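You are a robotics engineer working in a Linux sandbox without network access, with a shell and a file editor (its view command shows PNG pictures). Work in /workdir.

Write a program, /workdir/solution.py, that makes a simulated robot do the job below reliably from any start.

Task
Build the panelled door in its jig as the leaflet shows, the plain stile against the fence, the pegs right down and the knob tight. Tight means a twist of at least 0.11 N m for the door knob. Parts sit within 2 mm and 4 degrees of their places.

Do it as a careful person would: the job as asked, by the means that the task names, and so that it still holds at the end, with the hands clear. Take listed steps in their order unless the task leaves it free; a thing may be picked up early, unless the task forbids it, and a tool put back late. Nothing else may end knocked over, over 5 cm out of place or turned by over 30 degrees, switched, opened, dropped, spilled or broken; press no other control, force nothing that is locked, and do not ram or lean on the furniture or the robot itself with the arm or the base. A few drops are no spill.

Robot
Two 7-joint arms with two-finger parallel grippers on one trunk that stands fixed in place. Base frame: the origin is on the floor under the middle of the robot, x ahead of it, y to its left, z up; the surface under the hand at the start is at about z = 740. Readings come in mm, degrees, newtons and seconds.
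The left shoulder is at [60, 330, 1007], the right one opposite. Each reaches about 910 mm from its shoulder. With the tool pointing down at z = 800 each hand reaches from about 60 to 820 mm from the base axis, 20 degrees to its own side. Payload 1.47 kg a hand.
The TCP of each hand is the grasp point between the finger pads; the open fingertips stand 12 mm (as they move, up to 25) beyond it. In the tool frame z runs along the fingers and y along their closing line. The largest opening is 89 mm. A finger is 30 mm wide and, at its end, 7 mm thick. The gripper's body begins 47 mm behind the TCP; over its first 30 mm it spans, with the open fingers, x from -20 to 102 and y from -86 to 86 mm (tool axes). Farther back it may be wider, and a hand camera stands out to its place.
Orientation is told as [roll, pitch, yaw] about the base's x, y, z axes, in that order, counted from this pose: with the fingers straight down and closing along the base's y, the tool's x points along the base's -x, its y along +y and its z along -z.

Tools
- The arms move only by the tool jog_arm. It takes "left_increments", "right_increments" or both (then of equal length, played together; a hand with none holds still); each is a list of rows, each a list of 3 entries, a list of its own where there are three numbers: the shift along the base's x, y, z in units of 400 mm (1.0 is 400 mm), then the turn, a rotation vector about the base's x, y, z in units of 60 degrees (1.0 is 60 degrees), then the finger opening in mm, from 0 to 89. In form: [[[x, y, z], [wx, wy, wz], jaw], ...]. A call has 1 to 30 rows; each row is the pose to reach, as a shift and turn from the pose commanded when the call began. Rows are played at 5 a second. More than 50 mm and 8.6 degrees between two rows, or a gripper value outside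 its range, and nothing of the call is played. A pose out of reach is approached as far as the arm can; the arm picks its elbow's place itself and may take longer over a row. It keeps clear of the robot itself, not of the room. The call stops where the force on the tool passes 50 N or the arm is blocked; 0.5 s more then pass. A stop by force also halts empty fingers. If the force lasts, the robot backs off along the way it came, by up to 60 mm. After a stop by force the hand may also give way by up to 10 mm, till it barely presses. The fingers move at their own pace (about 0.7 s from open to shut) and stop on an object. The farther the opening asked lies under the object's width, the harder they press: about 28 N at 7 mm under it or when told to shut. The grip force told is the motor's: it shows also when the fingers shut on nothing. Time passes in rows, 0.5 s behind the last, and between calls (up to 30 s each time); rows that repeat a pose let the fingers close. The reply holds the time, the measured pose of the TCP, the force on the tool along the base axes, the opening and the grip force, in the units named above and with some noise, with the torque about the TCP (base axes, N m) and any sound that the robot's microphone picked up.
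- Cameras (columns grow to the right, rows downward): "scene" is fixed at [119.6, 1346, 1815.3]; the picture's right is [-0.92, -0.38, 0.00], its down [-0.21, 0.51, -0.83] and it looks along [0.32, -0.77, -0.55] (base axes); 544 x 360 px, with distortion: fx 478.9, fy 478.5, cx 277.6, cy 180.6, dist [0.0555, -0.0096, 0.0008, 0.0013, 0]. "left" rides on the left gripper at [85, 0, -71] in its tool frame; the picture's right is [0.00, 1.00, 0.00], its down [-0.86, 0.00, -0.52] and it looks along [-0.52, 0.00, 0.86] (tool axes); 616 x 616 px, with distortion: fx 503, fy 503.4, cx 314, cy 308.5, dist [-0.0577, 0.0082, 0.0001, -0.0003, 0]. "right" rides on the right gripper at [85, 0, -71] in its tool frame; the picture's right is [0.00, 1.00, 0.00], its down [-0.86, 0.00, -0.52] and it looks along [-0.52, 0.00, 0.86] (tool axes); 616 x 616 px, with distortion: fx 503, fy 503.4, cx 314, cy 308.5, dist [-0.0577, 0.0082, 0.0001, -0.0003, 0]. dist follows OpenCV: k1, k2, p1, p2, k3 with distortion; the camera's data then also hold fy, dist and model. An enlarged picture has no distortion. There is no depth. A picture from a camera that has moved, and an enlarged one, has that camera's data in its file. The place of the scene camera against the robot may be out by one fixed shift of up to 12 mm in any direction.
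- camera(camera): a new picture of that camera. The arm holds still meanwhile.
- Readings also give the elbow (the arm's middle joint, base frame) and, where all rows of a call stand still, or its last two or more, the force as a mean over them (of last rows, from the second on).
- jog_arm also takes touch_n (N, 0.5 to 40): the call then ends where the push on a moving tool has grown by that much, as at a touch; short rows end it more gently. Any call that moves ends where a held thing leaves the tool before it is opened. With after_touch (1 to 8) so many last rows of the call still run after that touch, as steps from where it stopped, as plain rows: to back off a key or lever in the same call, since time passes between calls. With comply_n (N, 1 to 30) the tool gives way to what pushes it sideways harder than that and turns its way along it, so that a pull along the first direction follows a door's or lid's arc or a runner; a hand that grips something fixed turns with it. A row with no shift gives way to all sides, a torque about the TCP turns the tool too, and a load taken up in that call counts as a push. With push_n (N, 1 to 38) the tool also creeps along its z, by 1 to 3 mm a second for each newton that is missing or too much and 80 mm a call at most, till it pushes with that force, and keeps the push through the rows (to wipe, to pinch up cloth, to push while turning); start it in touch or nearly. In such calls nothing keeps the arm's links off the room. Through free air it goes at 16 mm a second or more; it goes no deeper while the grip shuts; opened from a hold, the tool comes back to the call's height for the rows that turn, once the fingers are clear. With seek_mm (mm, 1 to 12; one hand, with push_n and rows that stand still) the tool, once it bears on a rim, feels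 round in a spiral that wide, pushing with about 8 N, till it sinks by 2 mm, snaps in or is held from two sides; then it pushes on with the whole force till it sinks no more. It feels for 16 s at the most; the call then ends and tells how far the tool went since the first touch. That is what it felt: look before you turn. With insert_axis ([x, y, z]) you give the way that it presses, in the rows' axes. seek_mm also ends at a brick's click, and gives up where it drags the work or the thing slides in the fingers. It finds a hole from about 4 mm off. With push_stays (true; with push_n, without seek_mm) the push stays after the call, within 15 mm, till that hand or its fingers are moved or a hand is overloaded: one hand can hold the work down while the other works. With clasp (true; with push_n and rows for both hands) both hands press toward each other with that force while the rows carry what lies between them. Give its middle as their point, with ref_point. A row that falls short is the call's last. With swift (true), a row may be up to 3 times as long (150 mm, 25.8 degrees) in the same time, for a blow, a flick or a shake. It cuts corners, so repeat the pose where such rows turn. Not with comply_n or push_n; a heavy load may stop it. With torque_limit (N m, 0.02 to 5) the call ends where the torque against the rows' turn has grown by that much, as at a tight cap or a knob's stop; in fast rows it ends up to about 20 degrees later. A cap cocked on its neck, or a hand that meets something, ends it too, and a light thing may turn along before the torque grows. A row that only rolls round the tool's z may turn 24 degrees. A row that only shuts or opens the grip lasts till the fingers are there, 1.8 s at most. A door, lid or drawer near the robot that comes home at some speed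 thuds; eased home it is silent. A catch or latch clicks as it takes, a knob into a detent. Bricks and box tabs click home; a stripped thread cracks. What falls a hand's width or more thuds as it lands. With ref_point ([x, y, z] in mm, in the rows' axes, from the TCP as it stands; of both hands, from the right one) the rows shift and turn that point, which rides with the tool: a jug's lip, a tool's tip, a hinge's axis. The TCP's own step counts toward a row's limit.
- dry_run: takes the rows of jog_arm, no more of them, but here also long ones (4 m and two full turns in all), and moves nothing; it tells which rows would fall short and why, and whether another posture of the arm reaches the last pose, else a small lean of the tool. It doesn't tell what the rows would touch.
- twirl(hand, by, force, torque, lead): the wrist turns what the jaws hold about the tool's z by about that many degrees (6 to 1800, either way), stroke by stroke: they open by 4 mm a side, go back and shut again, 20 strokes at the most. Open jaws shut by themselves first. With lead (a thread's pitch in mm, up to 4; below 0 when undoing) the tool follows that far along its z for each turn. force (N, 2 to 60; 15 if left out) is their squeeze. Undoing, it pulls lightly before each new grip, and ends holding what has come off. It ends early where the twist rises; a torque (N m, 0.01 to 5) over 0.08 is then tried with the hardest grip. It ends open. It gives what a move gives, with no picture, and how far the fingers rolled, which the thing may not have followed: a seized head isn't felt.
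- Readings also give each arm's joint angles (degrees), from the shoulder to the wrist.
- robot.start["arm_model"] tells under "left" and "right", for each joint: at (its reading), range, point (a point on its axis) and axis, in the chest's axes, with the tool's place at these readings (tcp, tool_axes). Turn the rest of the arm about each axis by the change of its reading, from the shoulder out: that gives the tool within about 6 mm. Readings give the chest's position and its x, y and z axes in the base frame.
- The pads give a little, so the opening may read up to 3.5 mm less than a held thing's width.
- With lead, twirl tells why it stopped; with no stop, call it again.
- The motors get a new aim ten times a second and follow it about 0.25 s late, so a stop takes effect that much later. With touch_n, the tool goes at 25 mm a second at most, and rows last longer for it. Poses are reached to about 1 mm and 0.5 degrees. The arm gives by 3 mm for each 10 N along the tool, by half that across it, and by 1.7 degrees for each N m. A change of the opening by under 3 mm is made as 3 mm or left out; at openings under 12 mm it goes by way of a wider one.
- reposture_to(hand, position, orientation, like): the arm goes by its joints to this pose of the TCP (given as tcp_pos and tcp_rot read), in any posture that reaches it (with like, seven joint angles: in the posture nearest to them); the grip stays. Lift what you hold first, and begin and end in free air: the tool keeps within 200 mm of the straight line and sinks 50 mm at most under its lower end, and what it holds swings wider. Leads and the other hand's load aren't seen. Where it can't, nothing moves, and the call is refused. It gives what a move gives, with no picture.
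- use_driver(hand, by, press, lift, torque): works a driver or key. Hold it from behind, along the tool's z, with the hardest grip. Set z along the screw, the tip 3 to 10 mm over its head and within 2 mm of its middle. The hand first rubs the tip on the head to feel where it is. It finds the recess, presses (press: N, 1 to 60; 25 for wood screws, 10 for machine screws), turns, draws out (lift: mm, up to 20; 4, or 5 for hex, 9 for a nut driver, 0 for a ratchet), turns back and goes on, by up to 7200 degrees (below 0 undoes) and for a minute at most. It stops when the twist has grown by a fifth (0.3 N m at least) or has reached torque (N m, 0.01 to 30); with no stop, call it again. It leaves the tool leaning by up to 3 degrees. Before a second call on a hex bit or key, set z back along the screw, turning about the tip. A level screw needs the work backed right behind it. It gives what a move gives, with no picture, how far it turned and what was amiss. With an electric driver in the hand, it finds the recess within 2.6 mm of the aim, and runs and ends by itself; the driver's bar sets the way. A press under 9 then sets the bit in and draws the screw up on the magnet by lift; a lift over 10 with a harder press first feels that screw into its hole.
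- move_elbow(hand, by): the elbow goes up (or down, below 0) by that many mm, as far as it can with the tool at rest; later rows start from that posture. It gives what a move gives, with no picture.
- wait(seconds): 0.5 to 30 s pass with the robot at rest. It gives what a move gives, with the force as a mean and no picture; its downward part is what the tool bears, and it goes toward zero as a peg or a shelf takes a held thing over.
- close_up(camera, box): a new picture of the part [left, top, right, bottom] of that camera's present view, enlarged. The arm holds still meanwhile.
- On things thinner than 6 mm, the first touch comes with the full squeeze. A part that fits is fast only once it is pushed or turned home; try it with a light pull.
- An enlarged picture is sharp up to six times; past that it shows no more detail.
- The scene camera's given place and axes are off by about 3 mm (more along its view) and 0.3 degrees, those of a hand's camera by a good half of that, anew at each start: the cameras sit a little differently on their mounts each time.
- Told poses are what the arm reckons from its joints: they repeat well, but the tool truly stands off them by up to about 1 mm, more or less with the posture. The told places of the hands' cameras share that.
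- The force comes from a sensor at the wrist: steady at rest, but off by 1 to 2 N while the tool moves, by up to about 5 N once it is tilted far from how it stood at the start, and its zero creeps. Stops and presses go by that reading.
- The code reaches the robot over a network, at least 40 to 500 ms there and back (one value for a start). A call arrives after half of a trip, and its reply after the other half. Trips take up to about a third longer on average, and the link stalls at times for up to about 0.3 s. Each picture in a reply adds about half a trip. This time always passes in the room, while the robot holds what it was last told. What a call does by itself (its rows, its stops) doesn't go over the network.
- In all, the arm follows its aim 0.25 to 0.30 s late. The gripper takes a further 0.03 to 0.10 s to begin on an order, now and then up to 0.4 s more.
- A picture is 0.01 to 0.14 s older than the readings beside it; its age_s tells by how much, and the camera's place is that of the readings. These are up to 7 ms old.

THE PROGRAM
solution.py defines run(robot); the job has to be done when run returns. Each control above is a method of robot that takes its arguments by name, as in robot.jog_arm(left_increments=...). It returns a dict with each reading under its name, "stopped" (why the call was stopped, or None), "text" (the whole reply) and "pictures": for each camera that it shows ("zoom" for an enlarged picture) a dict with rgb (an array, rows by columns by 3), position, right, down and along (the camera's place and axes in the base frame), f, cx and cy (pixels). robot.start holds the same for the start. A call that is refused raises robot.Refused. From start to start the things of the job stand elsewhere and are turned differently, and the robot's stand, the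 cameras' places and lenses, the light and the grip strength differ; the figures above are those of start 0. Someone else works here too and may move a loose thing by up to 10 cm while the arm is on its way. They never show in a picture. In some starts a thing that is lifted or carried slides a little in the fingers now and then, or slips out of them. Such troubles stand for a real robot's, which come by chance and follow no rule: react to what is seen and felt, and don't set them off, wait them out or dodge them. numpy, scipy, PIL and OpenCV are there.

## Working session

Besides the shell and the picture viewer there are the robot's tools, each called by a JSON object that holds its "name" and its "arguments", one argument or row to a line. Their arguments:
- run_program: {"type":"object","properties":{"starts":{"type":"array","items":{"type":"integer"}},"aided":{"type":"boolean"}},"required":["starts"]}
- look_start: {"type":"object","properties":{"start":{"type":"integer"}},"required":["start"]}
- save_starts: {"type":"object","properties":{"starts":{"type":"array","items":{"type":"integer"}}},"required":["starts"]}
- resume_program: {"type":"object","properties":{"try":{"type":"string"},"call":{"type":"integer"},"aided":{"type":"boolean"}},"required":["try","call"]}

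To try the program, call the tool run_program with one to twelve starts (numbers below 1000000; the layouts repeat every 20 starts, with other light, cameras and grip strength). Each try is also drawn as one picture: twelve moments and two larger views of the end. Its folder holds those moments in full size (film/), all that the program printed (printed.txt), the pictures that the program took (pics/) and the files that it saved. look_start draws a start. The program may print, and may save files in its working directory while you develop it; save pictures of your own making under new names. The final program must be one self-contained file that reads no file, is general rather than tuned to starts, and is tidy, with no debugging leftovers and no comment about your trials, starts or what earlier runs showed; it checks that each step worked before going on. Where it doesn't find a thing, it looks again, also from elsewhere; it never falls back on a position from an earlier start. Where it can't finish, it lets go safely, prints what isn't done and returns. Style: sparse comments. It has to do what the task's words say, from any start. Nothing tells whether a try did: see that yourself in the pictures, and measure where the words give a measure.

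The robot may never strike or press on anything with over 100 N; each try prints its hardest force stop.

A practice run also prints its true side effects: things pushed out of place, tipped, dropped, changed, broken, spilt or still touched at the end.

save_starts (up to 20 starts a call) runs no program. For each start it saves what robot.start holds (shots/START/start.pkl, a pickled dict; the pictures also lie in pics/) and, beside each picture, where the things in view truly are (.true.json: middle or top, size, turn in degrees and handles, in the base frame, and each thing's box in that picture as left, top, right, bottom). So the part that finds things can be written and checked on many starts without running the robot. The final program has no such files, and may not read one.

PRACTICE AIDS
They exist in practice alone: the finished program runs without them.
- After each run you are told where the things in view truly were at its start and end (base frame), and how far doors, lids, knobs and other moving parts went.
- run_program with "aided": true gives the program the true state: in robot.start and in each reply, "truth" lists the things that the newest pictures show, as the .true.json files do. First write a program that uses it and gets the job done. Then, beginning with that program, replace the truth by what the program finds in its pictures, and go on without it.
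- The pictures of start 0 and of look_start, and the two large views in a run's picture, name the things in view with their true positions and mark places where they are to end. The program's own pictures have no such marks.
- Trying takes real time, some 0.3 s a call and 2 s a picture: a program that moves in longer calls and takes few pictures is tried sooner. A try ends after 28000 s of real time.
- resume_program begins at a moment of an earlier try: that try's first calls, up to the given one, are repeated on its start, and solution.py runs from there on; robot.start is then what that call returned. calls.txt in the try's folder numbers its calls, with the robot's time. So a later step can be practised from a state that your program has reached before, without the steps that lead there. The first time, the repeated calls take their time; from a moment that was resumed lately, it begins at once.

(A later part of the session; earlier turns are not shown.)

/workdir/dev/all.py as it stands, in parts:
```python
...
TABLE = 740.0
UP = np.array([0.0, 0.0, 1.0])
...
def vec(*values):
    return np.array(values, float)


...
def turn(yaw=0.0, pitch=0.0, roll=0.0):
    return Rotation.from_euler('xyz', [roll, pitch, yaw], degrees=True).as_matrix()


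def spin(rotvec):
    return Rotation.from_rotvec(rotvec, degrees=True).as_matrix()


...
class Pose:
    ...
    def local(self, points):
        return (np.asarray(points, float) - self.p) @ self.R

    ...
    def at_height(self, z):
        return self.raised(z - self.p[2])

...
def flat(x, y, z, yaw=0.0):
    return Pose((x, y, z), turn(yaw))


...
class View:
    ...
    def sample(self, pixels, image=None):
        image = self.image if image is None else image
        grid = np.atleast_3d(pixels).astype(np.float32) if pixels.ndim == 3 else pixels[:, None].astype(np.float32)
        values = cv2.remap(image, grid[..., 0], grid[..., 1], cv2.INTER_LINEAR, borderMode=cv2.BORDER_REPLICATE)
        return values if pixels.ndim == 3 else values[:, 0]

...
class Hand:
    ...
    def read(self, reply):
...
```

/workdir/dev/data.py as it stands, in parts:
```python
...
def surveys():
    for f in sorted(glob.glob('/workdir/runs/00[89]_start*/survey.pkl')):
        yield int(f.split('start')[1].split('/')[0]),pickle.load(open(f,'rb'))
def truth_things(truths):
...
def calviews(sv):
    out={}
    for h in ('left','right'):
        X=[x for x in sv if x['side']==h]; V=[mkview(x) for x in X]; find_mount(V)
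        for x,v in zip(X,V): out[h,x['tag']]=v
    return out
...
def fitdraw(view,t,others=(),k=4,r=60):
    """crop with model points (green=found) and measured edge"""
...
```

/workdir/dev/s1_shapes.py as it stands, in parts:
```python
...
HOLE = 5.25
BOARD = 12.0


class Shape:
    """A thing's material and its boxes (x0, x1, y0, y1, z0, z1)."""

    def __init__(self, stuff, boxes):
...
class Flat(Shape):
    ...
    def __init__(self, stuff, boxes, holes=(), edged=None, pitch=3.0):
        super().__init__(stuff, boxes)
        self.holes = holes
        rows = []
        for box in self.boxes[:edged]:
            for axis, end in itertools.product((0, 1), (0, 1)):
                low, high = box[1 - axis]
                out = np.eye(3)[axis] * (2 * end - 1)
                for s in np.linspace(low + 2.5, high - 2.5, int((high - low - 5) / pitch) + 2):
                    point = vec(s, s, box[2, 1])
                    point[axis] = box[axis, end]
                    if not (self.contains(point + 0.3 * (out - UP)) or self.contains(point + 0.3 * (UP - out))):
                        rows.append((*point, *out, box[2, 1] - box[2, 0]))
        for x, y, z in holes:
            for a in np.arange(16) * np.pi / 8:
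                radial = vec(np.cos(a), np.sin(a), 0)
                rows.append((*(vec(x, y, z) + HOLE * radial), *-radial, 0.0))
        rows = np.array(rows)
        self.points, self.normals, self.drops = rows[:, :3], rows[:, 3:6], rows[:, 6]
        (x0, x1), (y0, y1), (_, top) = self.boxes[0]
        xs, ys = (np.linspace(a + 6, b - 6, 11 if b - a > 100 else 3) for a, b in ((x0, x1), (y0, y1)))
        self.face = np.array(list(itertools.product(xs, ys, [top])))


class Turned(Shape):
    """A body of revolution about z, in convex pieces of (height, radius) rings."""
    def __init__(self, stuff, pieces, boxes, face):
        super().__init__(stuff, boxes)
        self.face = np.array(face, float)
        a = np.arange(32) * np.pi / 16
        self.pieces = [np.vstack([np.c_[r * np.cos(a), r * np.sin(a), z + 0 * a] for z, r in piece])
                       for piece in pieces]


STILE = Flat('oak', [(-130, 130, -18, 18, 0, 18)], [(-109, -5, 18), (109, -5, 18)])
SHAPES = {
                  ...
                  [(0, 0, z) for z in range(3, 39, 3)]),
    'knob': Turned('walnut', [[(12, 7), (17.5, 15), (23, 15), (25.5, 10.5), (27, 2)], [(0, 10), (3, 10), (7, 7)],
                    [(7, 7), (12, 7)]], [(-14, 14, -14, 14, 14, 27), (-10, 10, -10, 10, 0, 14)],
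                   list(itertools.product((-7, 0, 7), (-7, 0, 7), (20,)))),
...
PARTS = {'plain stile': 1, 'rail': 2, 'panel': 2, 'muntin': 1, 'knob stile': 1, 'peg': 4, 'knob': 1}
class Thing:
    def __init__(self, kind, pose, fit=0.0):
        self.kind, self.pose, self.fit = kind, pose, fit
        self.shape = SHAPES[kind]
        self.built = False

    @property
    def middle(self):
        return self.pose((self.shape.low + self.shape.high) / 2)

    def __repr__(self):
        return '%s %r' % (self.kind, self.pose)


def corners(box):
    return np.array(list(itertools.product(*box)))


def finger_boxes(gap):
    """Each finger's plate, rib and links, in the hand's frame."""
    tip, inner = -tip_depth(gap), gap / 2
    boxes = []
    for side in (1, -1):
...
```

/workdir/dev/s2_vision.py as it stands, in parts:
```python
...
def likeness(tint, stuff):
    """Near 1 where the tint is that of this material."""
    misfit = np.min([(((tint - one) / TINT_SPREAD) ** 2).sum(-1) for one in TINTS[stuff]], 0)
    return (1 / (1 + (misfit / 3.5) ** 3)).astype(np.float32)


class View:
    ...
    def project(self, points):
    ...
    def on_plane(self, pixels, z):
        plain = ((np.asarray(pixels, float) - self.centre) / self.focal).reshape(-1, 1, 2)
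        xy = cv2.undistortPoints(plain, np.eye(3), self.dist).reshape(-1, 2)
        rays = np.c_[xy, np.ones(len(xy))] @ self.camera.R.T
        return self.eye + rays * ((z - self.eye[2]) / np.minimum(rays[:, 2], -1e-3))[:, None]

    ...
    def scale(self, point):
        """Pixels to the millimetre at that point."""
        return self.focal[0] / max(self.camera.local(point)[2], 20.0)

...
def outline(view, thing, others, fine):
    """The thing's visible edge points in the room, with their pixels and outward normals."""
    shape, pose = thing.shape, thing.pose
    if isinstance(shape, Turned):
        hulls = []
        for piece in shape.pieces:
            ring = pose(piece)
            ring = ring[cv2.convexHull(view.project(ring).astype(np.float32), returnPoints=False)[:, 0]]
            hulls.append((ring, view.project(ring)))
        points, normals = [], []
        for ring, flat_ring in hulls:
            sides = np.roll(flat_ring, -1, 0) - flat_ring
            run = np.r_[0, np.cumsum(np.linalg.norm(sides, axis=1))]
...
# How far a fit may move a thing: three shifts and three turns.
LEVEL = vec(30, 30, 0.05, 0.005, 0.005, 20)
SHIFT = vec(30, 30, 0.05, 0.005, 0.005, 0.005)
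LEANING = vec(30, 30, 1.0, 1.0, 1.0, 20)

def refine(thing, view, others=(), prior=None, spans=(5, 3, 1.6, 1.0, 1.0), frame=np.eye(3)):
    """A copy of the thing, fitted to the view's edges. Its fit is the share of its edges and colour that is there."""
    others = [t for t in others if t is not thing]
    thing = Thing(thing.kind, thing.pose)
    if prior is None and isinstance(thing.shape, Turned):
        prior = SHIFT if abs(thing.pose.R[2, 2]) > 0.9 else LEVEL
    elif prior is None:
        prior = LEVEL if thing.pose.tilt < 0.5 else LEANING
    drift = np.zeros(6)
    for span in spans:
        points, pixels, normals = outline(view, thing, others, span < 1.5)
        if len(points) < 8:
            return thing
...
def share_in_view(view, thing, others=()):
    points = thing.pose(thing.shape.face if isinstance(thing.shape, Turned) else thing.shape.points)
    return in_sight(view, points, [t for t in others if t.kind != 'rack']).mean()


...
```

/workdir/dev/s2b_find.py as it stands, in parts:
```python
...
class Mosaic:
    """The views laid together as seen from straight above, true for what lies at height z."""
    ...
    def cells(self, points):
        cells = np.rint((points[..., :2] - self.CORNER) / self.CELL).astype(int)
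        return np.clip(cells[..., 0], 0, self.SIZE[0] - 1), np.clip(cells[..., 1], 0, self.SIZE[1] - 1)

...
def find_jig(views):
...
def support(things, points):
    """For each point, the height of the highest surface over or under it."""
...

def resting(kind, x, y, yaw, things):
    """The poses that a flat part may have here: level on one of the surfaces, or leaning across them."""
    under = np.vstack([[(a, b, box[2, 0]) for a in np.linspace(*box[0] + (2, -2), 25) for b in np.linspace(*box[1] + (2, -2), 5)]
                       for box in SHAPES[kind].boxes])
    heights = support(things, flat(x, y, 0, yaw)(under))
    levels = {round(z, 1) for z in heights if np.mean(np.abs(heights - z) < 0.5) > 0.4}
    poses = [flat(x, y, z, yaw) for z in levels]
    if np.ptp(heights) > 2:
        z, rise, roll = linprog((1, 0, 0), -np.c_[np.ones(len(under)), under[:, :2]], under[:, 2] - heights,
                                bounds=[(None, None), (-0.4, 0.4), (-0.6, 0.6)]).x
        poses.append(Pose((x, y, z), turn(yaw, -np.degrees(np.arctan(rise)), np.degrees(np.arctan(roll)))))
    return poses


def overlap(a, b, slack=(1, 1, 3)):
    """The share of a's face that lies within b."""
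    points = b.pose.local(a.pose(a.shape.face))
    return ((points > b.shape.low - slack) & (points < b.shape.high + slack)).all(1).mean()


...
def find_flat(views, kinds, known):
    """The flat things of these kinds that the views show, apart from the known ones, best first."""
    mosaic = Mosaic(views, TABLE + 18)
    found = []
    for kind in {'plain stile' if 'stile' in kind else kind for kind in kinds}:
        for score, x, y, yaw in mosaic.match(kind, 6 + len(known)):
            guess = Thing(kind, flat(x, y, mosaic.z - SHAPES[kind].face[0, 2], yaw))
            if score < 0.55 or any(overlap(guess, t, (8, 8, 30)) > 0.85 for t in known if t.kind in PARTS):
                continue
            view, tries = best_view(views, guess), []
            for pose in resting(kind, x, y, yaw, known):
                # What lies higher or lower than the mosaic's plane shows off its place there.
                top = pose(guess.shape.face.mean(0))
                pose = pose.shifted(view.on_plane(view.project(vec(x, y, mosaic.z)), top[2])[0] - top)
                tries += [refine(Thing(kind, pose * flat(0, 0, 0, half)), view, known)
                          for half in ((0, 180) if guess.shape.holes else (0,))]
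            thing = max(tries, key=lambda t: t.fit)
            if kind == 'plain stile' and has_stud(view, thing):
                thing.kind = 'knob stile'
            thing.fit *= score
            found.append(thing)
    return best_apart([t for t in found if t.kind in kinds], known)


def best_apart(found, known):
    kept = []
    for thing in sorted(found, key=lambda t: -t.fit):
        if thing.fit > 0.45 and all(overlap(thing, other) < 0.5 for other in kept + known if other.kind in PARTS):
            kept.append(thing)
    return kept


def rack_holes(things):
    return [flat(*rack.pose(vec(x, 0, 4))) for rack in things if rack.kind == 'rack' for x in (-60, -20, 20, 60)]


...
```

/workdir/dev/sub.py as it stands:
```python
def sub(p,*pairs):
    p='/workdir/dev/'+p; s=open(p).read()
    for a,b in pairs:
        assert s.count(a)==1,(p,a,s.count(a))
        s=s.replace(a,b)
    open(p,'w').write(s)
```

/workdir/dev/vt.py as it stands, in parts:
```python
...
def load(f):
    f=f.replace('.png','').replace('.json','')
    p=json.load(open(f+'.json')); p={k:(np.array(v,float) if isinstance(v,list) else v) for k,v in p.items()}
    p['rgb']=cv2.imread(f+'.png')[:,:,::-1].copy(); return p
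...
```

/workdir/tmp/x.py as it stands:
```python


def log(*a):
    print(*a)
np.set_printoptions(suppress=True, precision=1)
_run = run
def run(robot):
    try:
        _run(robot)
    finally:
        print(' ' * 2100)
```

View /workdir/tmp/a.png

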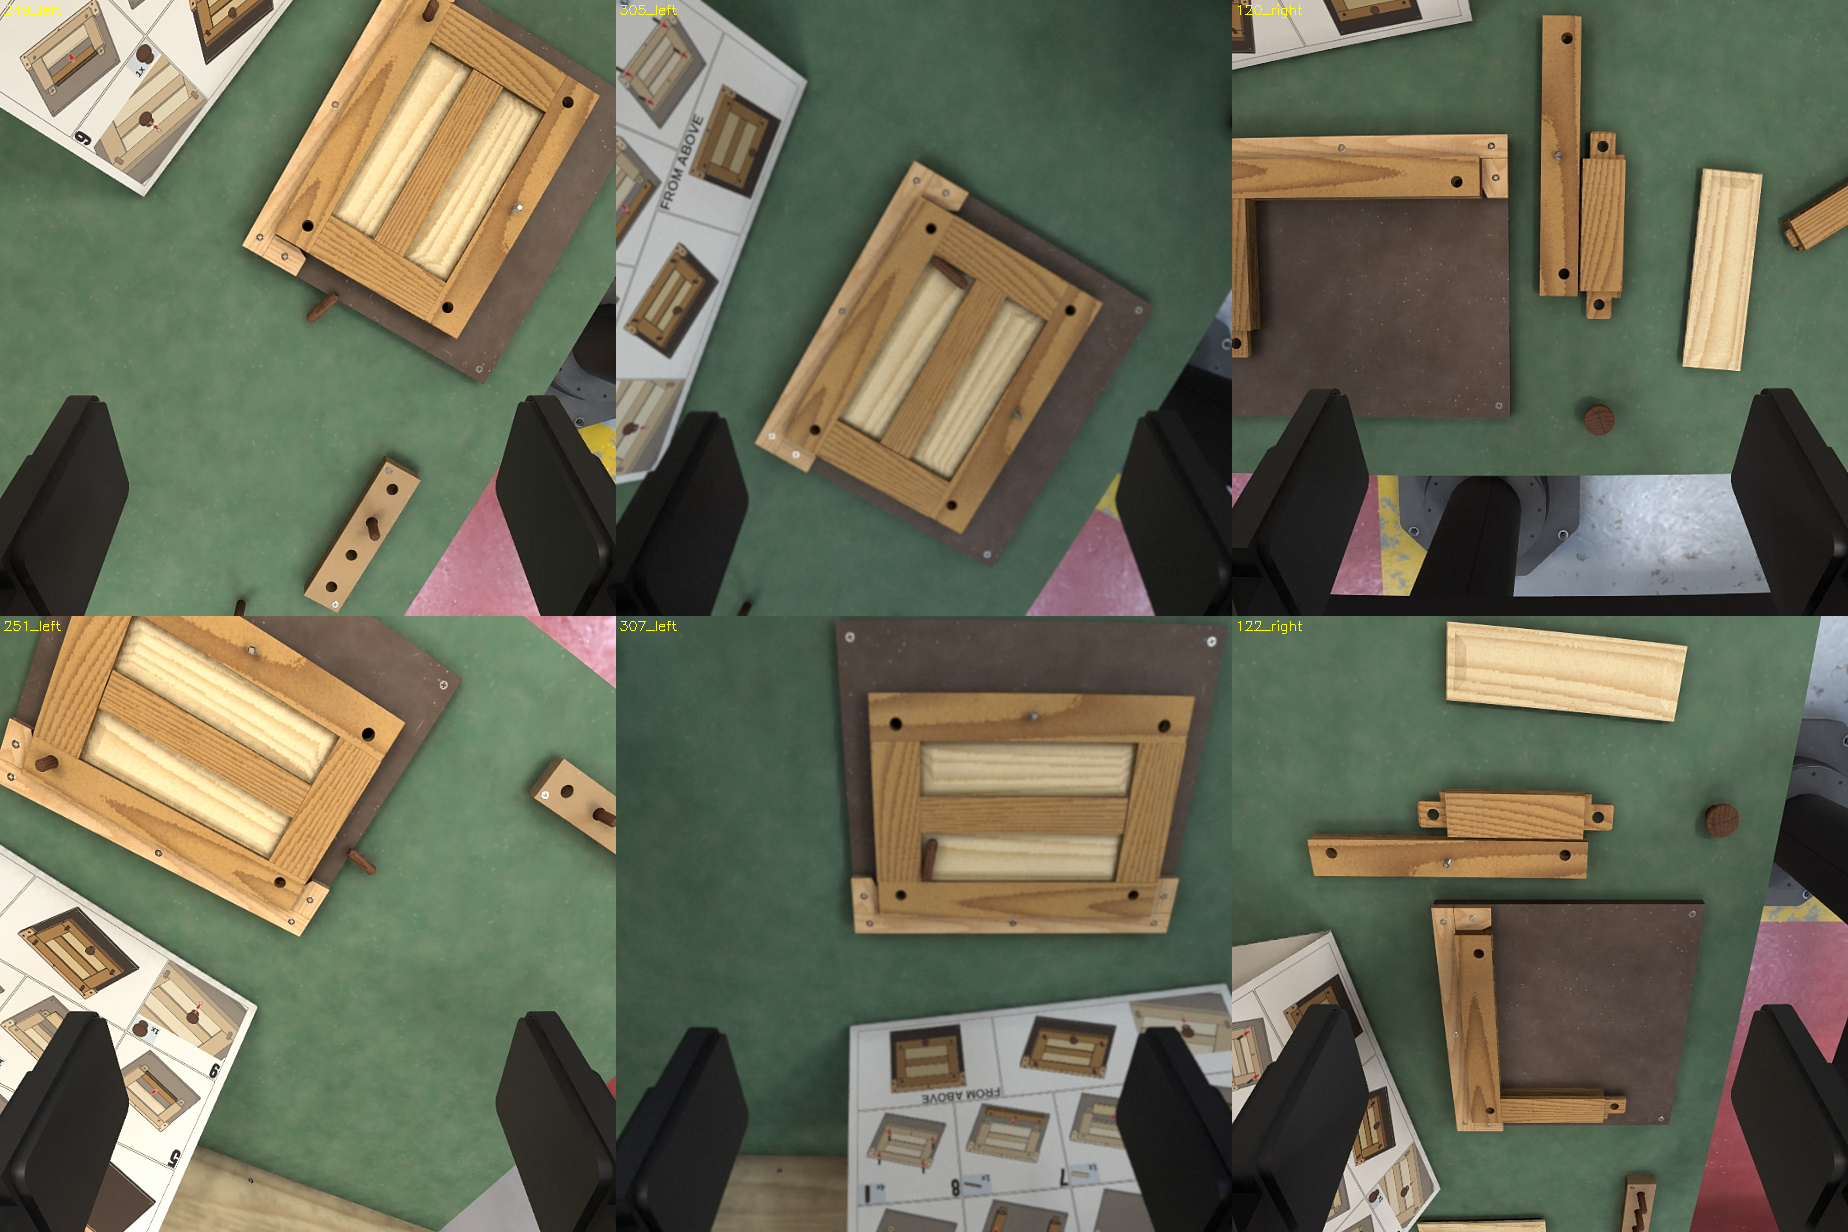

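```bash
cd /workdir; cat > tmp/k.py <<'EOF'
from data import *
st=pickle.load(open('shots/9/start.pkl','rb'))
for s in ('left','right'):
    m=st['arm_model'][s]
    print(s,{k:np.round(v,2).tolist() for k,v in m.items()})
print(st['chest position'])
EOF
dev/py tmp/k.py; sed -n 60,100p runs/022_start12/printed.txt | cut -c1-140; tail -40 runs/022_start9/calls.txt | cut -c1-200
```

```text
set muntin stopped in r [ 0.5  0.5 -0.1] [0.4 0.4 0.2]
   built plain stile [ 0.1  0.9 -0. ] 0.77
   built rail [0.1 0.3 0.1] 1.00
   built rail [0.5 0.1 0.2] 0.97
lane muntin [-111.3    2.2    0. ] 0.0
take muntin (443.9, 103.3, 752.1 | yaw 90.0, tilt 0.0) left fit 1.00 [ 0.1 -0.4 -0. ] (0.0, 0.0, 27.2 | yaw -0.0, tilt 0.0) 44 0.1
  caught -174.5 -174.0 [-7.6  2.   5.4] 0.58
  caught -174.4 -174.1 [-7.7  1.6  5.6] -0.46
  caught -176.0 -175.7 [-7.3  1.   6.8] 0.02
  caught -174.9 -174.8 [-6.7 -0.2  6. ] 0.40
  caught -175.5 -174.5 [-6.8  1.5  8.3] 0.33
  caught -168.5 -166.4 [-2.6 -0.2  5.7] -0.02
  caught -161.9 -159.6 [-2.  -0.2  4.5] 0.06
slid muntin -159.6 [-2.  -0.2  4.5]
TROUBLE the muntin does not slide in
lane muntin [-61.4  -1.5   0. ] 0.0
take muntin (494.0, 99.2, 752.1 | yaw 90.0, tilt 0.0) left fit 1.00 [-0.6 -0.1  0. ] (0.0, 0.0, 27.2 | yaw -0.0, tilt 0.0) 44 0.1
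slid muntin -150.4 [-1.2 -0.3  3.3]
pushed muntin left -0.3 [-0.1 -0.2  0.4] None
   built plain stile [ 0.   0.4 -0. ] 0.84
   built rail [-0.1  1.  -0.1] 0.98
   built rail [-0.  -1.1  0.6] 0.97
HOME muntin [-0.3 -0.1  0. ]
take panel (644.3, 548.2, 740.0 | yaw 42.6, tilt 0.0) left fit 1.00 [-0.3  1.3 -0. ] (0.0, 0.0, 23.3 | yaw 180.0, tilt 0.0) 70 0.4
set panel stopped in r [ 0.9 -0.6  0.2] [-0.1  0.5  1.1]
   built plain stile [ 0.3  1.1 -0. ] 0.74
   built rail [0.3 1.1 0. ] 0.99
   built rail [ 0.1 -0.4  0.5] 0.98
lane panel [-84.    1.   -0.2] 0.0
take panel (433.0, 100.9, 752.1 | yaw -90.2, tilt 0.0) right fit 1.00 [-2.3  0.6 -0. ] (0.0, 0.0, 23.3 | yaw -0.0, tilt 0.0) 70 0.1
slid panel -167.1 [-0.3  0.   1. ]
pushed panel right 0.0 [-0.6 -0.2  0.5] None
   built plain stile [-0.   0.8  0. ] 0.76
   built rail [ 0.1  0.9 -0. ] 1.00
   built rail [ 0.5 -0.7  0.7] 0.96
HOME panel [-0. -0.  0.]
take knob stile (558.5, -131.1, 740.0 | yaw -161.8, tilt 0.0) left fit 1.00 [ 0.5  1.3 -0. ] (16.0, 0.0, 26.9 | yaw -0.0, tilt 0.0) 48 0.9
set knob stile stopped in r [ 0.4  0.1 -0.1] [ 0.6 -0.5 -0.1]
   built plain stile [ 0.3  1.  -0. ] 0.65
   built rail [ 0.2  1.3 -0.1] 0.99
   built rail [-0.2 -0.4  0.5] 0.98
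204 419.8 s jog_arm
205 421.1 s jog_arm
206 424.4 s jog_arm
207 425.3 s jog_arm
208 426.2 s jog_arm
209 427.4 s jog_arm
210 430.6 s jog_arm
211 430.7 s camera
212 434.4 s jog_arm
213 434.5 s camera
214 437.9 s jog_arm
215 438.8 s jog_arm
216 440.2 s jog_arm
217 441.1 s jog_arm
218 442.5 s jog_arm
219 443.4 s jog_arm
220 444.8 s jog_arm
221 445.7 s jog_arm
222 447.1 s jog_arm
223 448.0 s jog_arm
224 449.4 s jog_arm
225 450.3 s jog_arm
226 451.8 s jog_arm
227 452.6 s jog_arm
228 454.0 s jog_arm
229 455.0 s jog_arm
230 456.4 s jog_arm
231 457.3 s jog_arm
232 458.7 s jog_arm
233 459.6 s jog_arm
234 460.8 s jog_arm
235 461.7 s jog_arm
236 462.9 s jog_arm
237 463.8 s jog_arm
238 465.3 s jog_arm
239 466.2 s jog_arm
240 467.1 s jog_arm
241 467.9 s jog_arm
242 472.0 s jog_arm
243 473.1 s jog_armTraceback (most recent call last):
  File "/workdir/tmp/k.py", line 5, in <module>
    print(s,{k:np.round(v,2).tolist() for k,v in m.items()})
               ~~~~~~~~^^^^^
    return _wrapfunc(a, 'round', decimals=decimals, out=out)
    return _wrapit(obj, method, *args, **kwds)
    result = getattr(arr, method)(*args, **kwds)
numpy._core._exceptions._UFuncOutputCastingError: Cannot cast ufunc 'multiply' output from dtype('float64') to dtype('bool') with casting rule 'same_kind'
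```

```bash
cd /workdir; cat > tmp/k.py <<'EOF'
from data import *
st=pickle.load(open('shots/9/start.pkl','rb'))
for s in ('left','right'):
    m=st['arm_model'][s]
    for k,v in m.items(): print(s,k,v)
print(st['chest position'])
for i in range(20):
    st=pickle.load(open('shots/%d/start.pkl'%i,'rb'))
    print(i,st['chest position'],st['left_joint angles'],st['right_joint angles'])
EOF
dev/py tmp/k.py | cut -c1-330
```

```text
left at [76.93, -49.58, -50.65, 126.75, -36.08, 89.9, -141.41]
left range [[-175.0, 175.0], [-116.0, 118.0], [-175.0, 175.0], [-3.0, 181.0], [-175.0, 175.0], [-95.0, 178.0], [-175.0, 175.0]]
left point [[60.0, 330.0, 0.0], [60.0, 330.0, 0.0], [9.5, 547.3, 190.0], [54.0, 535.4, 215.3], [350.1, 357.2, 277.5], [350.1, 357.2, 277.5], [409.5, 309.7, 180.6]]
left axis [[0.0, 0.0, -1.0], [0.9741, 0.2262, 0.0], [0.1722, -0.7416, -0.6484], [0.5041, 0.6319, -0.5887], [-0.7811, 0.6244, 0.0012], [0.6244, 0.7811, 0.0002], [-0.0005, 0.0002, 1.0]]
left slides [False, False, False, False, False, False, False]
left tcp [409.6, 309.7, 30.8]
left tool_axes [[-1.0, 0.0008, -0.0005], [0.0008, 1.0, -0.0002], [0.0005, -0.0002, -1.0]]
right at [25.76, -3.75, 5.22, 108.61, 0.33, 75.2, -149.09]
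right range [[-175.0, 175.0], [-116.0, 118.0], [-175.0, 175.0], [-3.0, 181.0], [-175.0, 175.0], [-95.0, 178.0], [-175.0, 175.0]]
right point [[60.0, -330.0, 0.0], [60.0, -330.0, 0.0], [42.7, -338.3, 292.4], [87.6, -311.4, 295.8], [388.6, -130.8, 282.8], [388.6, -130.8, 282.8], [453.7, -91.9, 185.7]]
right axis [[0.0, 0.0, 1.0], [-0.4346, 0.9006, 0.0], [-0.0589, -0.0284, 0.9979], [-0.5146, 0.8574, -0.006], [0.8295, 0.4961, -0.2567], [-0.5133, 0.8582, -0.0003], [-0.0009, -0.0009, -1.0]]
right slides [False, False, False, False, False, False, False]
right tcp [453.6, -92.0, 35.9]
right tool_axes [[-1.0, 0.0004, 0.0009], [0.0004, 1.0, -0.0009], [-0.0009, -0.0009, -1.0]]
[-0.1, 0.0, 1007.0]
0 [0.1, -0.1, 1007.1] [69.3, -35.0, -40.9, 127.2, -22.3, 81.3, -142.5] [83.0, -21.5, -49.7, 117.8, -16.6, 77.0, -140.8]
1 [0.1, 0.1, 1007.0] [53.0, -28.3, -17.7, 122.1, -8.3, 85.1, -141.9] [-73.1, 22.6, 91.4, 109.2, -23.9, 72.8, -154.1]
2 [-0.0, -0.0, 1007.0] [45.4, -32.9, -24.1, 123.5, -12.9, 87.1, -154.6] [25.6, -3.9, 5.2, 108.4, 0.4, 75.5, -149.2]
3 [0.2, -0.1, 1006.9] [77.2, -38.9, -42.8, 119.9, -25.2, 90.8, -138.9] [35.3, -10.5, 3.9, 112.8, 0.7, 77.7, -140.9]
4 [0.1, -0.1, 1006.9] [71.5, -34.4, -48.0, 129.6, -25.6, 76.4, -144.7] [66.0, -14.1, -36.1, 117.9, -8.6, 73.8, -146.8]
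5 [-0.1, -0.1, 1006.9] [69.2, -49.5, -37.2, 125.5, -27.6, 96.7, -140.6] [27.0, 6.1, 11.5, 91.2, -1.3, 82.8, -141.4]
6 [-0.1, 0.0, 1007.1] [30.9, -21.2, -18.3, 130.6, -6.9, 69.5, -163.9] [47.0, -8.8, -17.9, 116.2, -2.8, 72.2, -149.8]
7 [-0.2, 0.2, 1006.9] [45.8, -33.9, -24.6, 124.1, -13.5, 87.5, -154.4] [35.9, -9.3, 4.1, 109.7, 0.7, 79.6, -140.1]
8 [0.0, -0.2, 1006.9] [68.8, -42.4, -51.1, 127.5, -31.9, 83.5, -149.6] [46.8, -8.2, -18.6, 122.7, -2.9, 65.1, -150.3]
9 [-0.1, 0.0, 1007.0] [76.9, -49.6, -50.7, 126.7, -36.1, 89.9, -141.4] [25.8, -3.8, 5.2, 108.6, 0.3, 75.2, -149.1]
10 [-0.1, 0.1, 1007.0] [70.1, -32.3, -41.8, 127.3, -21.3, 78.8, -142.7] [67.0, -11.5, -37.9, 123.5, -7.8, 65.9, -147.3]
11 [0.1, -0.1, 1007.0] [59.8, -33.6, -32.9, 121.3, -17.5, 88.0, -147.9] [25.2, -3.0, 5.7, 115.8, 0.3, 67.3, -149.2]
12 [0.2, -0.1, 1007.0] [-80.5, -13.4, 61.6, 107.5, 11.9, 79.2, 158.1] [29.2, 0.7, 5.1, 103.9, -0.1, 75.4, -145.7]
13 [0.1, 0.1, 1007.2] [-81.6, -21.9, 60.1, 114.0, 19.3, 77.9, 152.5] [41.0, -12.5, -2.3, 112.4, -0.5, 80.0, -141.1]
14 [-0.1, 0.1, 1007.0] [-80.4, -23.1, 51.1, 118.1, 18.2, 77.5, 144.3] [38.2, -6.3, 3.8, 107.0, 0.4, 79.4, -138.1]
15 [-0.0, -0.0, 1007.1] [-58.6, -21.6, 38.4, 113.7, 13.3, 83.7, 156.3] [11.4, 20.0, 27.3, 83.9, -9.2, 78.4, -140.8]
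16 [-0.0, 0.0, 1006.9] [96.1, -27.3, -84.8, 109.3, -28.3, 75.2, -160.2] [28.3, -1.7, 4.1, 110.1, 0.1, 71.6, -147.7]
17 [-0.0, -0.0, 1006.8] [-86.7, 31.2, 105.5, 118.2, -31.4, 73.5, -149.0] [28.4, -0.6, 4.0, 115.0, 0.0, 65.7, -147.6]
18 [-0.1, -0.1, 1007.0] [57.6, -17.3, -44.2, 127.1, -13.1, 66.0, -159.9] [6.3, 10.9, 25.1, 91.7, -4.7, 78.5, -148.1]
19 [0.1, 0.1, 1007.0] [102.1, -28.8, -86.6, 102.7, -29.2, 80.5, -158.8] [27.2, 3.7, 9.2, 103.6, -0.6, 72.8, -143.4]
```

```bash
cd /workdir; cp -r dev /tmp/dev_bak_022; cat > tmp/p1.py <<'EOF'
import sys; sys.path.insert(0,'/workdir/dev')
from sub import sub
sub('s1_shapes.py',
('''        self.face = np.array(list(itertools.product(xs, ys, [top])))
''','''        self.face = np.array(list(itertools.product(xs, ys, [top])))
        self.skin = np.array([(x, y, box[2, 0]) for box in self.boxes
                              for x in np.linspace(*box[0] + (2, -2), 25) for y in np.linspace(*box[1] + (2, -2), 5)])
'''),
('''                       for piece in pieces]
''','''                       for piece in pieces]
        self.skin = np.vstack(self.pieces + [piece[:-32] + f * (piece[32:] - piece[:-32])
                                             for piece in self.pieces for f in np.arange(1, 6) / 6])
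'''),
('''[[(12, 7), (17.5, 15), (23, 15), (25.5, 10.5), (27, 2)], [(0, 10), (3, 10), (7, 7)],
                    [(7, 7), (12, 7)]], [''','''[[(10, 7.25), (16.5, 15), (23, 15), (26.5, 9.5), (27, 2)], [(0, 10), (2, 10), (6, 7.25)],
                              [(6, 7.25), (10, 7.25)]], ['''),
('''    def __repr__(self):
        return '%s %r' % (self.kind, self.pose)
''','''    @property
    def round(self):
        return isinstance(self.shape, Turned)

    @property
    def lying(self):
        return self.round and self.pose.tilt > 20

    def moved(self, middle, R=None):
        """A copy with its middle at that point."""
        R = self.pose.R if R is None else R
        return Thing(self.kind, Pose(middle - R @ self.pose.local(self.middle), R))

    def __repr__(self):
        return '%s %r' % (self.kind, self.pose)
'''))
sub('s2_vision.py',
('''LEVEL = vec(30, 30, 0.05, 0.005, 0.005, 20)
SHIFT = vec(30, 30, 0.05, 0.005, 0.005, 0.005)
''','''FAST = 1e-4
LEVEL = vec(30, 30, FAST, FAST, FAST, 20)
SHIFT = vec(30, 30, FAST, FAST, FAST, FAST)
'''),
('''    if prior is None and isinstance(thing.shape, Turned):''','''    if prior is None and thing.round:'''),
('''    if isinstance(shape, Turned):
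        hulls''','''    if thing.round:
        hulls'''),
('''thing.shape.face if isinstance(thing.shape, Turned) else''','''thing.shape.face if thing.round else'''))
s=open('/workdir/dev/s2b_find.py').read()
a=s.index('def resting('); b=s.index('def overlap(')
s=s[:a]+'''def settle(thing, things):
    """A copy of the thing, sunk and tipped onto what lies under it."""
    skin = thing.pose(thing.shape.skin)
    heights = support(things, skin)
    skin -= thing.middle
    if np.ptp(heights) < 0.5:
        return thing.moved(vec(*thing.middle[:2], heights[0] - skin[:, 2].min()))
    z, a, b = linprog((1, 0, 0), -np.c_[np.ones(len(skin)), skin[:, :2]], skin[:, 2] - heights,
                      bounds=[(None, None), (-0.55, 0.55), (-0.55, 0.55)]).x
    return thing.moved(vec(*thing.middle[:2], z), spin(np.degrees(np.arctan([b, -a, 0]))) @ thing.pose.R)


def resting(thing, things):
    """The poses that a flat part may have here: level on one of the surfaces, or leaning across them."""
    heights = support(things, thing.pose(thing.shape.skin))
    levels = {round(z, 1) for z in heights if np.mean(np.abs(heights - z) < 0.5) > 0.4}
    return [thing.pose.at_height(z) for z in levels] + ([settle(thing, things).pose] if np.ptp(heights) > 2 else [])


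def lodge(thing, view, pixel, things):
    """Where a round thing that shows at this pixel comes to rest."""
    rest = thing.moved(vec(0, 0, TABLE + BOARD + 25))
    for _ in range(3):
        middle = view.on_plane(pixel, rest.middle[2])[0]
        shifts = [0.0, 2.0, -2.0] if thing.lying else [0.0]
        rest = min((settle(thing.moved(middle + shift * thing.pose.R[:, 1]), things) for shift in shifts),
                   key=lambda one: round(one.middle[2], 1))
        if abs(rest.middle[2] - middle[2]) < 1:
            break
    x, y, _ = rest.pose.R[:, 2]
    heading = np.degrees(np.arctan2(y, x)) if np.hypot(x, y) > 0.02 else 0.0
    return rest.moved(view.on_plane(pixel, rest.middle[2])[0], turn(heading, rest.pose.tilt))


'''+s[b:]
s=s.replace("for pose in resting(kind, x, y, yaw, known):","for pose in resting(guess, known):")
a=s.index('def rack_holes(')
s=s[:a]+'''def seated(things):
    """Pegs and knob as they would stand in the rack, in the built stiles' holes and on the stud."""
    guesses = []
    for thing in things:
        if thing.kind == 'rack':
            guesses += [Thing('peg', flat(*thing.pose(vec(x, 0, 4)))) for x in (-60, -20, 20, 60)]
        if thing.built and 'stile' in thing.kind:
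            guesses += [Thing('peg', flat(*thing.pose(vec(x, y, 0)))) for x, y, _ in thing.shape.holes]
        if thing.built and thing.kind == 'knob stile':
            guesses.append(Thing('knob', flat(*thing.pose(STUD + THREAD * UP))))
    return guesses


def dark_patches(view, bench):
    """The middle pixel, breadth, length and heading of each small patch of walnut on the bench."""
    mask = likeness(view.tint, 'walnut') > np.maximum(likeness(view.tint, 'board'), 0.6)
    mask = cv2.morphologyEx(mask.astype(np.uint8), cv2.MORPH_OPEN, np.ones((3, 3)))
    for patch in cv2.findContours(mask * (1 - view.fingers), cv2.RETR_EXTERNAL, cv2.CHAIN_APPROX_NONE)[0]:
        centre, size, angle = cv2.minAreaRect(view.on_plane(patch[:, 0], TABLE + 15)[:, :2].astype(np.float32))
        if 5 < min(size) < 42 and max(size) < 60 and bench.bench[bench.cells(vec(*centre))]:
            yield view.project(vec(*centre, TABLE + 15)), min(size), max(size), angle + 90 * (size[1] > size[0])


def find_turned(views, kinds, known):
    """Pegs and knob, standing or lying: dark patches that keep their place and outline in every view."""
    guesses, bench = seated(known), Mosaic(views, TABLE)
    taken = [thing for thing in known if thing.round]
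    for view in views:
        for pixel, breadth, length, heading in dark_patches(view, bench):
            if any(np.linalg.norm(view.project(thing.middle) - pixel) < 8 * view.scale(thing.middle) for thing in taken):
                continue
            if breadth > 19:
                kind, turns = 'knob', [turn(), turn(0, 180)] + [turn(yaw, KNOB_LEAN) for yaw in range(0, 360, 30)]
            else:
                kind, turns = 'peg', [turn()] + [turn(heading, 90)] * (length > 25)
            for guess in [lodge(Thing(kind, Pose(R=R)), view, pixel, known) for R in turns if kind in kinds]:
                if not any(other.kind == kind and np.linalg.norm(other.pose([(0, 0, 0), (0, 0, 20)])
                                                                 - guess.pose([(0, 0, 0), (0, 0, 20)])) < 4 for other in guesses):
                    guesses.append(guess)
    found = []
    for guess in guesses:
        shown = sorted((view for view in views if share_in_view(view, guess) > 0.99),
                       key=lambda view: np.linalg.norm(view.eye - guess.middle))
        thing = refine(guess, shown[0], known, spans=(4, 2, 1, 1)) if guess.kind in kinds and shown else guess
        if thing.fit > 0.3:
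            fits = [thing] + [refine(thing, view, known, spans=(4, 2, 1, 1)) for view in shown[1:3]]
            thing.fit = np.mean([t.fit * (np.linalg.norm(t.middle - thing.middle) < 6) for t in fits]) * (1 - 0.1 * thing.lying)
            found.append(thing)
    return best_apart(found, taken)


'''
open('/workdir/dev/s2b_find.py','w').write(s)
sub('s1_shapes.py',('''BOARD = 12.0
''','''BOARD = 12.0
STUD = vec(0, 2, 18)
# The knob stands this high on the start of its thread, and its axis leans this far when it lies on its side.
THREAD = 6.0
KNOB_LEAN = 72.0
'''))
EOF
python tmp/p1.py; dev/build.sh tmp/x.py
cat > tmp/t1.py <<'EOF'
from data import *
import time
for n,sv in surveys():
    V=list(calviews(sv).values())
    T=truth_things([x['truth'] for x in sv])
    t0=time.time()
    jig=find_jig(V); known=[jig]
    known+=find_flat(V,list(PARTS)[:5]+['rack'],known)
    t1=time.time()
    F=find_turned(V,['peg','knob'],known)
    out=[]
    for f in F:
        d=min((np.linalg.norm(f.middle-t.middle) for t in T if t.kind==f.kind),default=99)
        out.append('%s%s %.2f/%.1f'%(f.kind[0],'L' if f.lying else '',f.fit,d))
    print(n,len(known),'%.1f %.1f'%(t1-t0,time.time()-t1),out)
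EOF
dev/py tmp/t1.py
```

```text
0 10 6.5 6.3 ['p 1.00/0.4', 'p 0.94/0.4', 'p 0.94/0.5', 'p 0.92/0.5', 'k 0.79/1.0']
21 9 6.9 7.1 ['p 1.00/0.7', 'p 0.95/0.4', 'p 0.95/0.5', 'p 0.94/0.4', 'k 0.88/1.3']
22 9 5.8 5.2 ['p 1.00/0.6', 'p 0.95/0.3', 'p 0.94/0.4', 'p 0.92/0.3', 'k 0.87/0.9']
23 9 6.6 9.3 ['p 1.00/0.7', 'k 0.94/1.4', 'p 0.85/0.9', 'p 0.85/0.5']
26 9 6.5 6.1 ['p 1.00/0.9', 'p 1.00/1.1', 'p 0.98/1.4', 'p 0.92/1.5', 'k 0.76/0.9']
27 9 6.6 5.7 ['p 1.00/1.1', 'p 0.97/0.7', 'p 0.96/0.6', 'p 0.95/0.6', 'k 0.66/0.3']
30 9 6.9 10.8 ['p 0.94/0.7', 'p 0.92/0.7', 'k 0.82/0.3', 'p 0.74/0.8', 'p 0.68/1.2']
31 9 6.4 5.7 ['p 1.00/1.0', 'p 0.93/1.1', 'p 0.91/1.0', 'p 0.88/1.0', 'k 0.75/0.5']
32 9 5.5 5.7 ['p 0.97/0.7', 'p 0.93/0.5', 'p 0.93/0.2', 'p 0.92/0.6', 'k 0.67/1.0']
34 9 7.0 5.3 ['p 1.00/0.8', 'p 0.95/1.0', 'p 0.95/0.9', 'p 0.92/0.9', 'k 0.83/0.9']
36 9 6.2 5.1 ['p 0.95/0.9', 'p 0.94/0.8', 'p 0.92/0.7', 'p 0.92/1.0', 'kL 0.46/6.4']
37 9 6.0 7.5 ['p 1.00/2.2', 'p 0.90/0.9', 'p 0.89/1.1', 'p 0.88/0.9', 'k 0.74/0.7']
39 9 5.8 7.6 ['p 1.00/1.0', 'p 1.00/1.2', 'p 0.93/0.8', 'pL 0.82/0.7', 'k 0.50/2.2']
```

```bash
cd /workdir; cat > tmp/t2.py <<'EOF'
from data import *
rows=[]
for n,sv in surveys():
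    if n not in (36,39,27,32): continue
    V=list(calviews(sv).values())
    T=truth_things([x['truth'] for x in sv])
    k=[t for t in T if t.kind=='knob'][0]; k.pose=flat(*k.pose.p)
    shown=sorted((v for v in V if share_in_view(v,k)>0.99),key=lambda v:np.linalg.norm(v.eye-k.middle))[:4]
    ims=[]
    for v in shown:
        t=refine(k,v,[],spans=(4,2,1,1))
        face=t.pose(t.shape.face); tint=v.sample(v.project(face),v.tint)
        print(n,t,'%.2f'%t.fit,'%.0f'%np.linalg.norm(v.eye-k.middle),likeness(tint,'walnut').mean().round(2),np.median(tint,0))
        ims.append(fitdraw(v,t,k=5,r=35))
    while len(ims)<4: ims.append(ims[0]*0)
    rows.append(np.hstack(ims))
cv2.imwrite('tmp/a.png',np.vstack(rows))
EOF
dev/py tmp/t2.py
```

```text
27 knob (389.8, -194.8, 740.0 | yaw 0.0, tilt 0.0) 0.74 357 1.0 [ 0.55 -0.53 -0.04]
27 knob (387.0, -194.9, 740.0 | yaw 0.0, tilt 0.0) 0.58 564 1.0 [ 0.53 -0.51 -0.02]
32 knob (421.1, -255.3, 740.0 | yaw -0.0, tilt 0.0) 0.80 339 1.0 [ 0.53 -0.65 -0.03]
32 knob (418.5, -254.9, 740.0 | yaw -0.0, tilt 0.0) 0.53 562 1.0 [ 0.54 -0.56 -0.01]
36 knob (331.1, -216.9, 740.0 | yaw -0.0, tilt 0.0) 0.40 376 0.99 [ 0.52 -0.8  -0.01]
36 knob (335.0, -218.5, 740.0 | yaw 0.0, tilt 0.0) 0.90 591 1.0 [ 0.52 -0.53 -0.02]
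39 knob (412.6, -160.5, 740.0 | yaw 0.0, tilt 0.0) 0.83 364 1.0 [ 0.54 -0.57 -0.04]
39 knob (408.7, -161.1, 740.0 | yaw 0.0, tilt 0.0) 0.62 556 1.0 [ 0.53 -0.54 -0.02]
```

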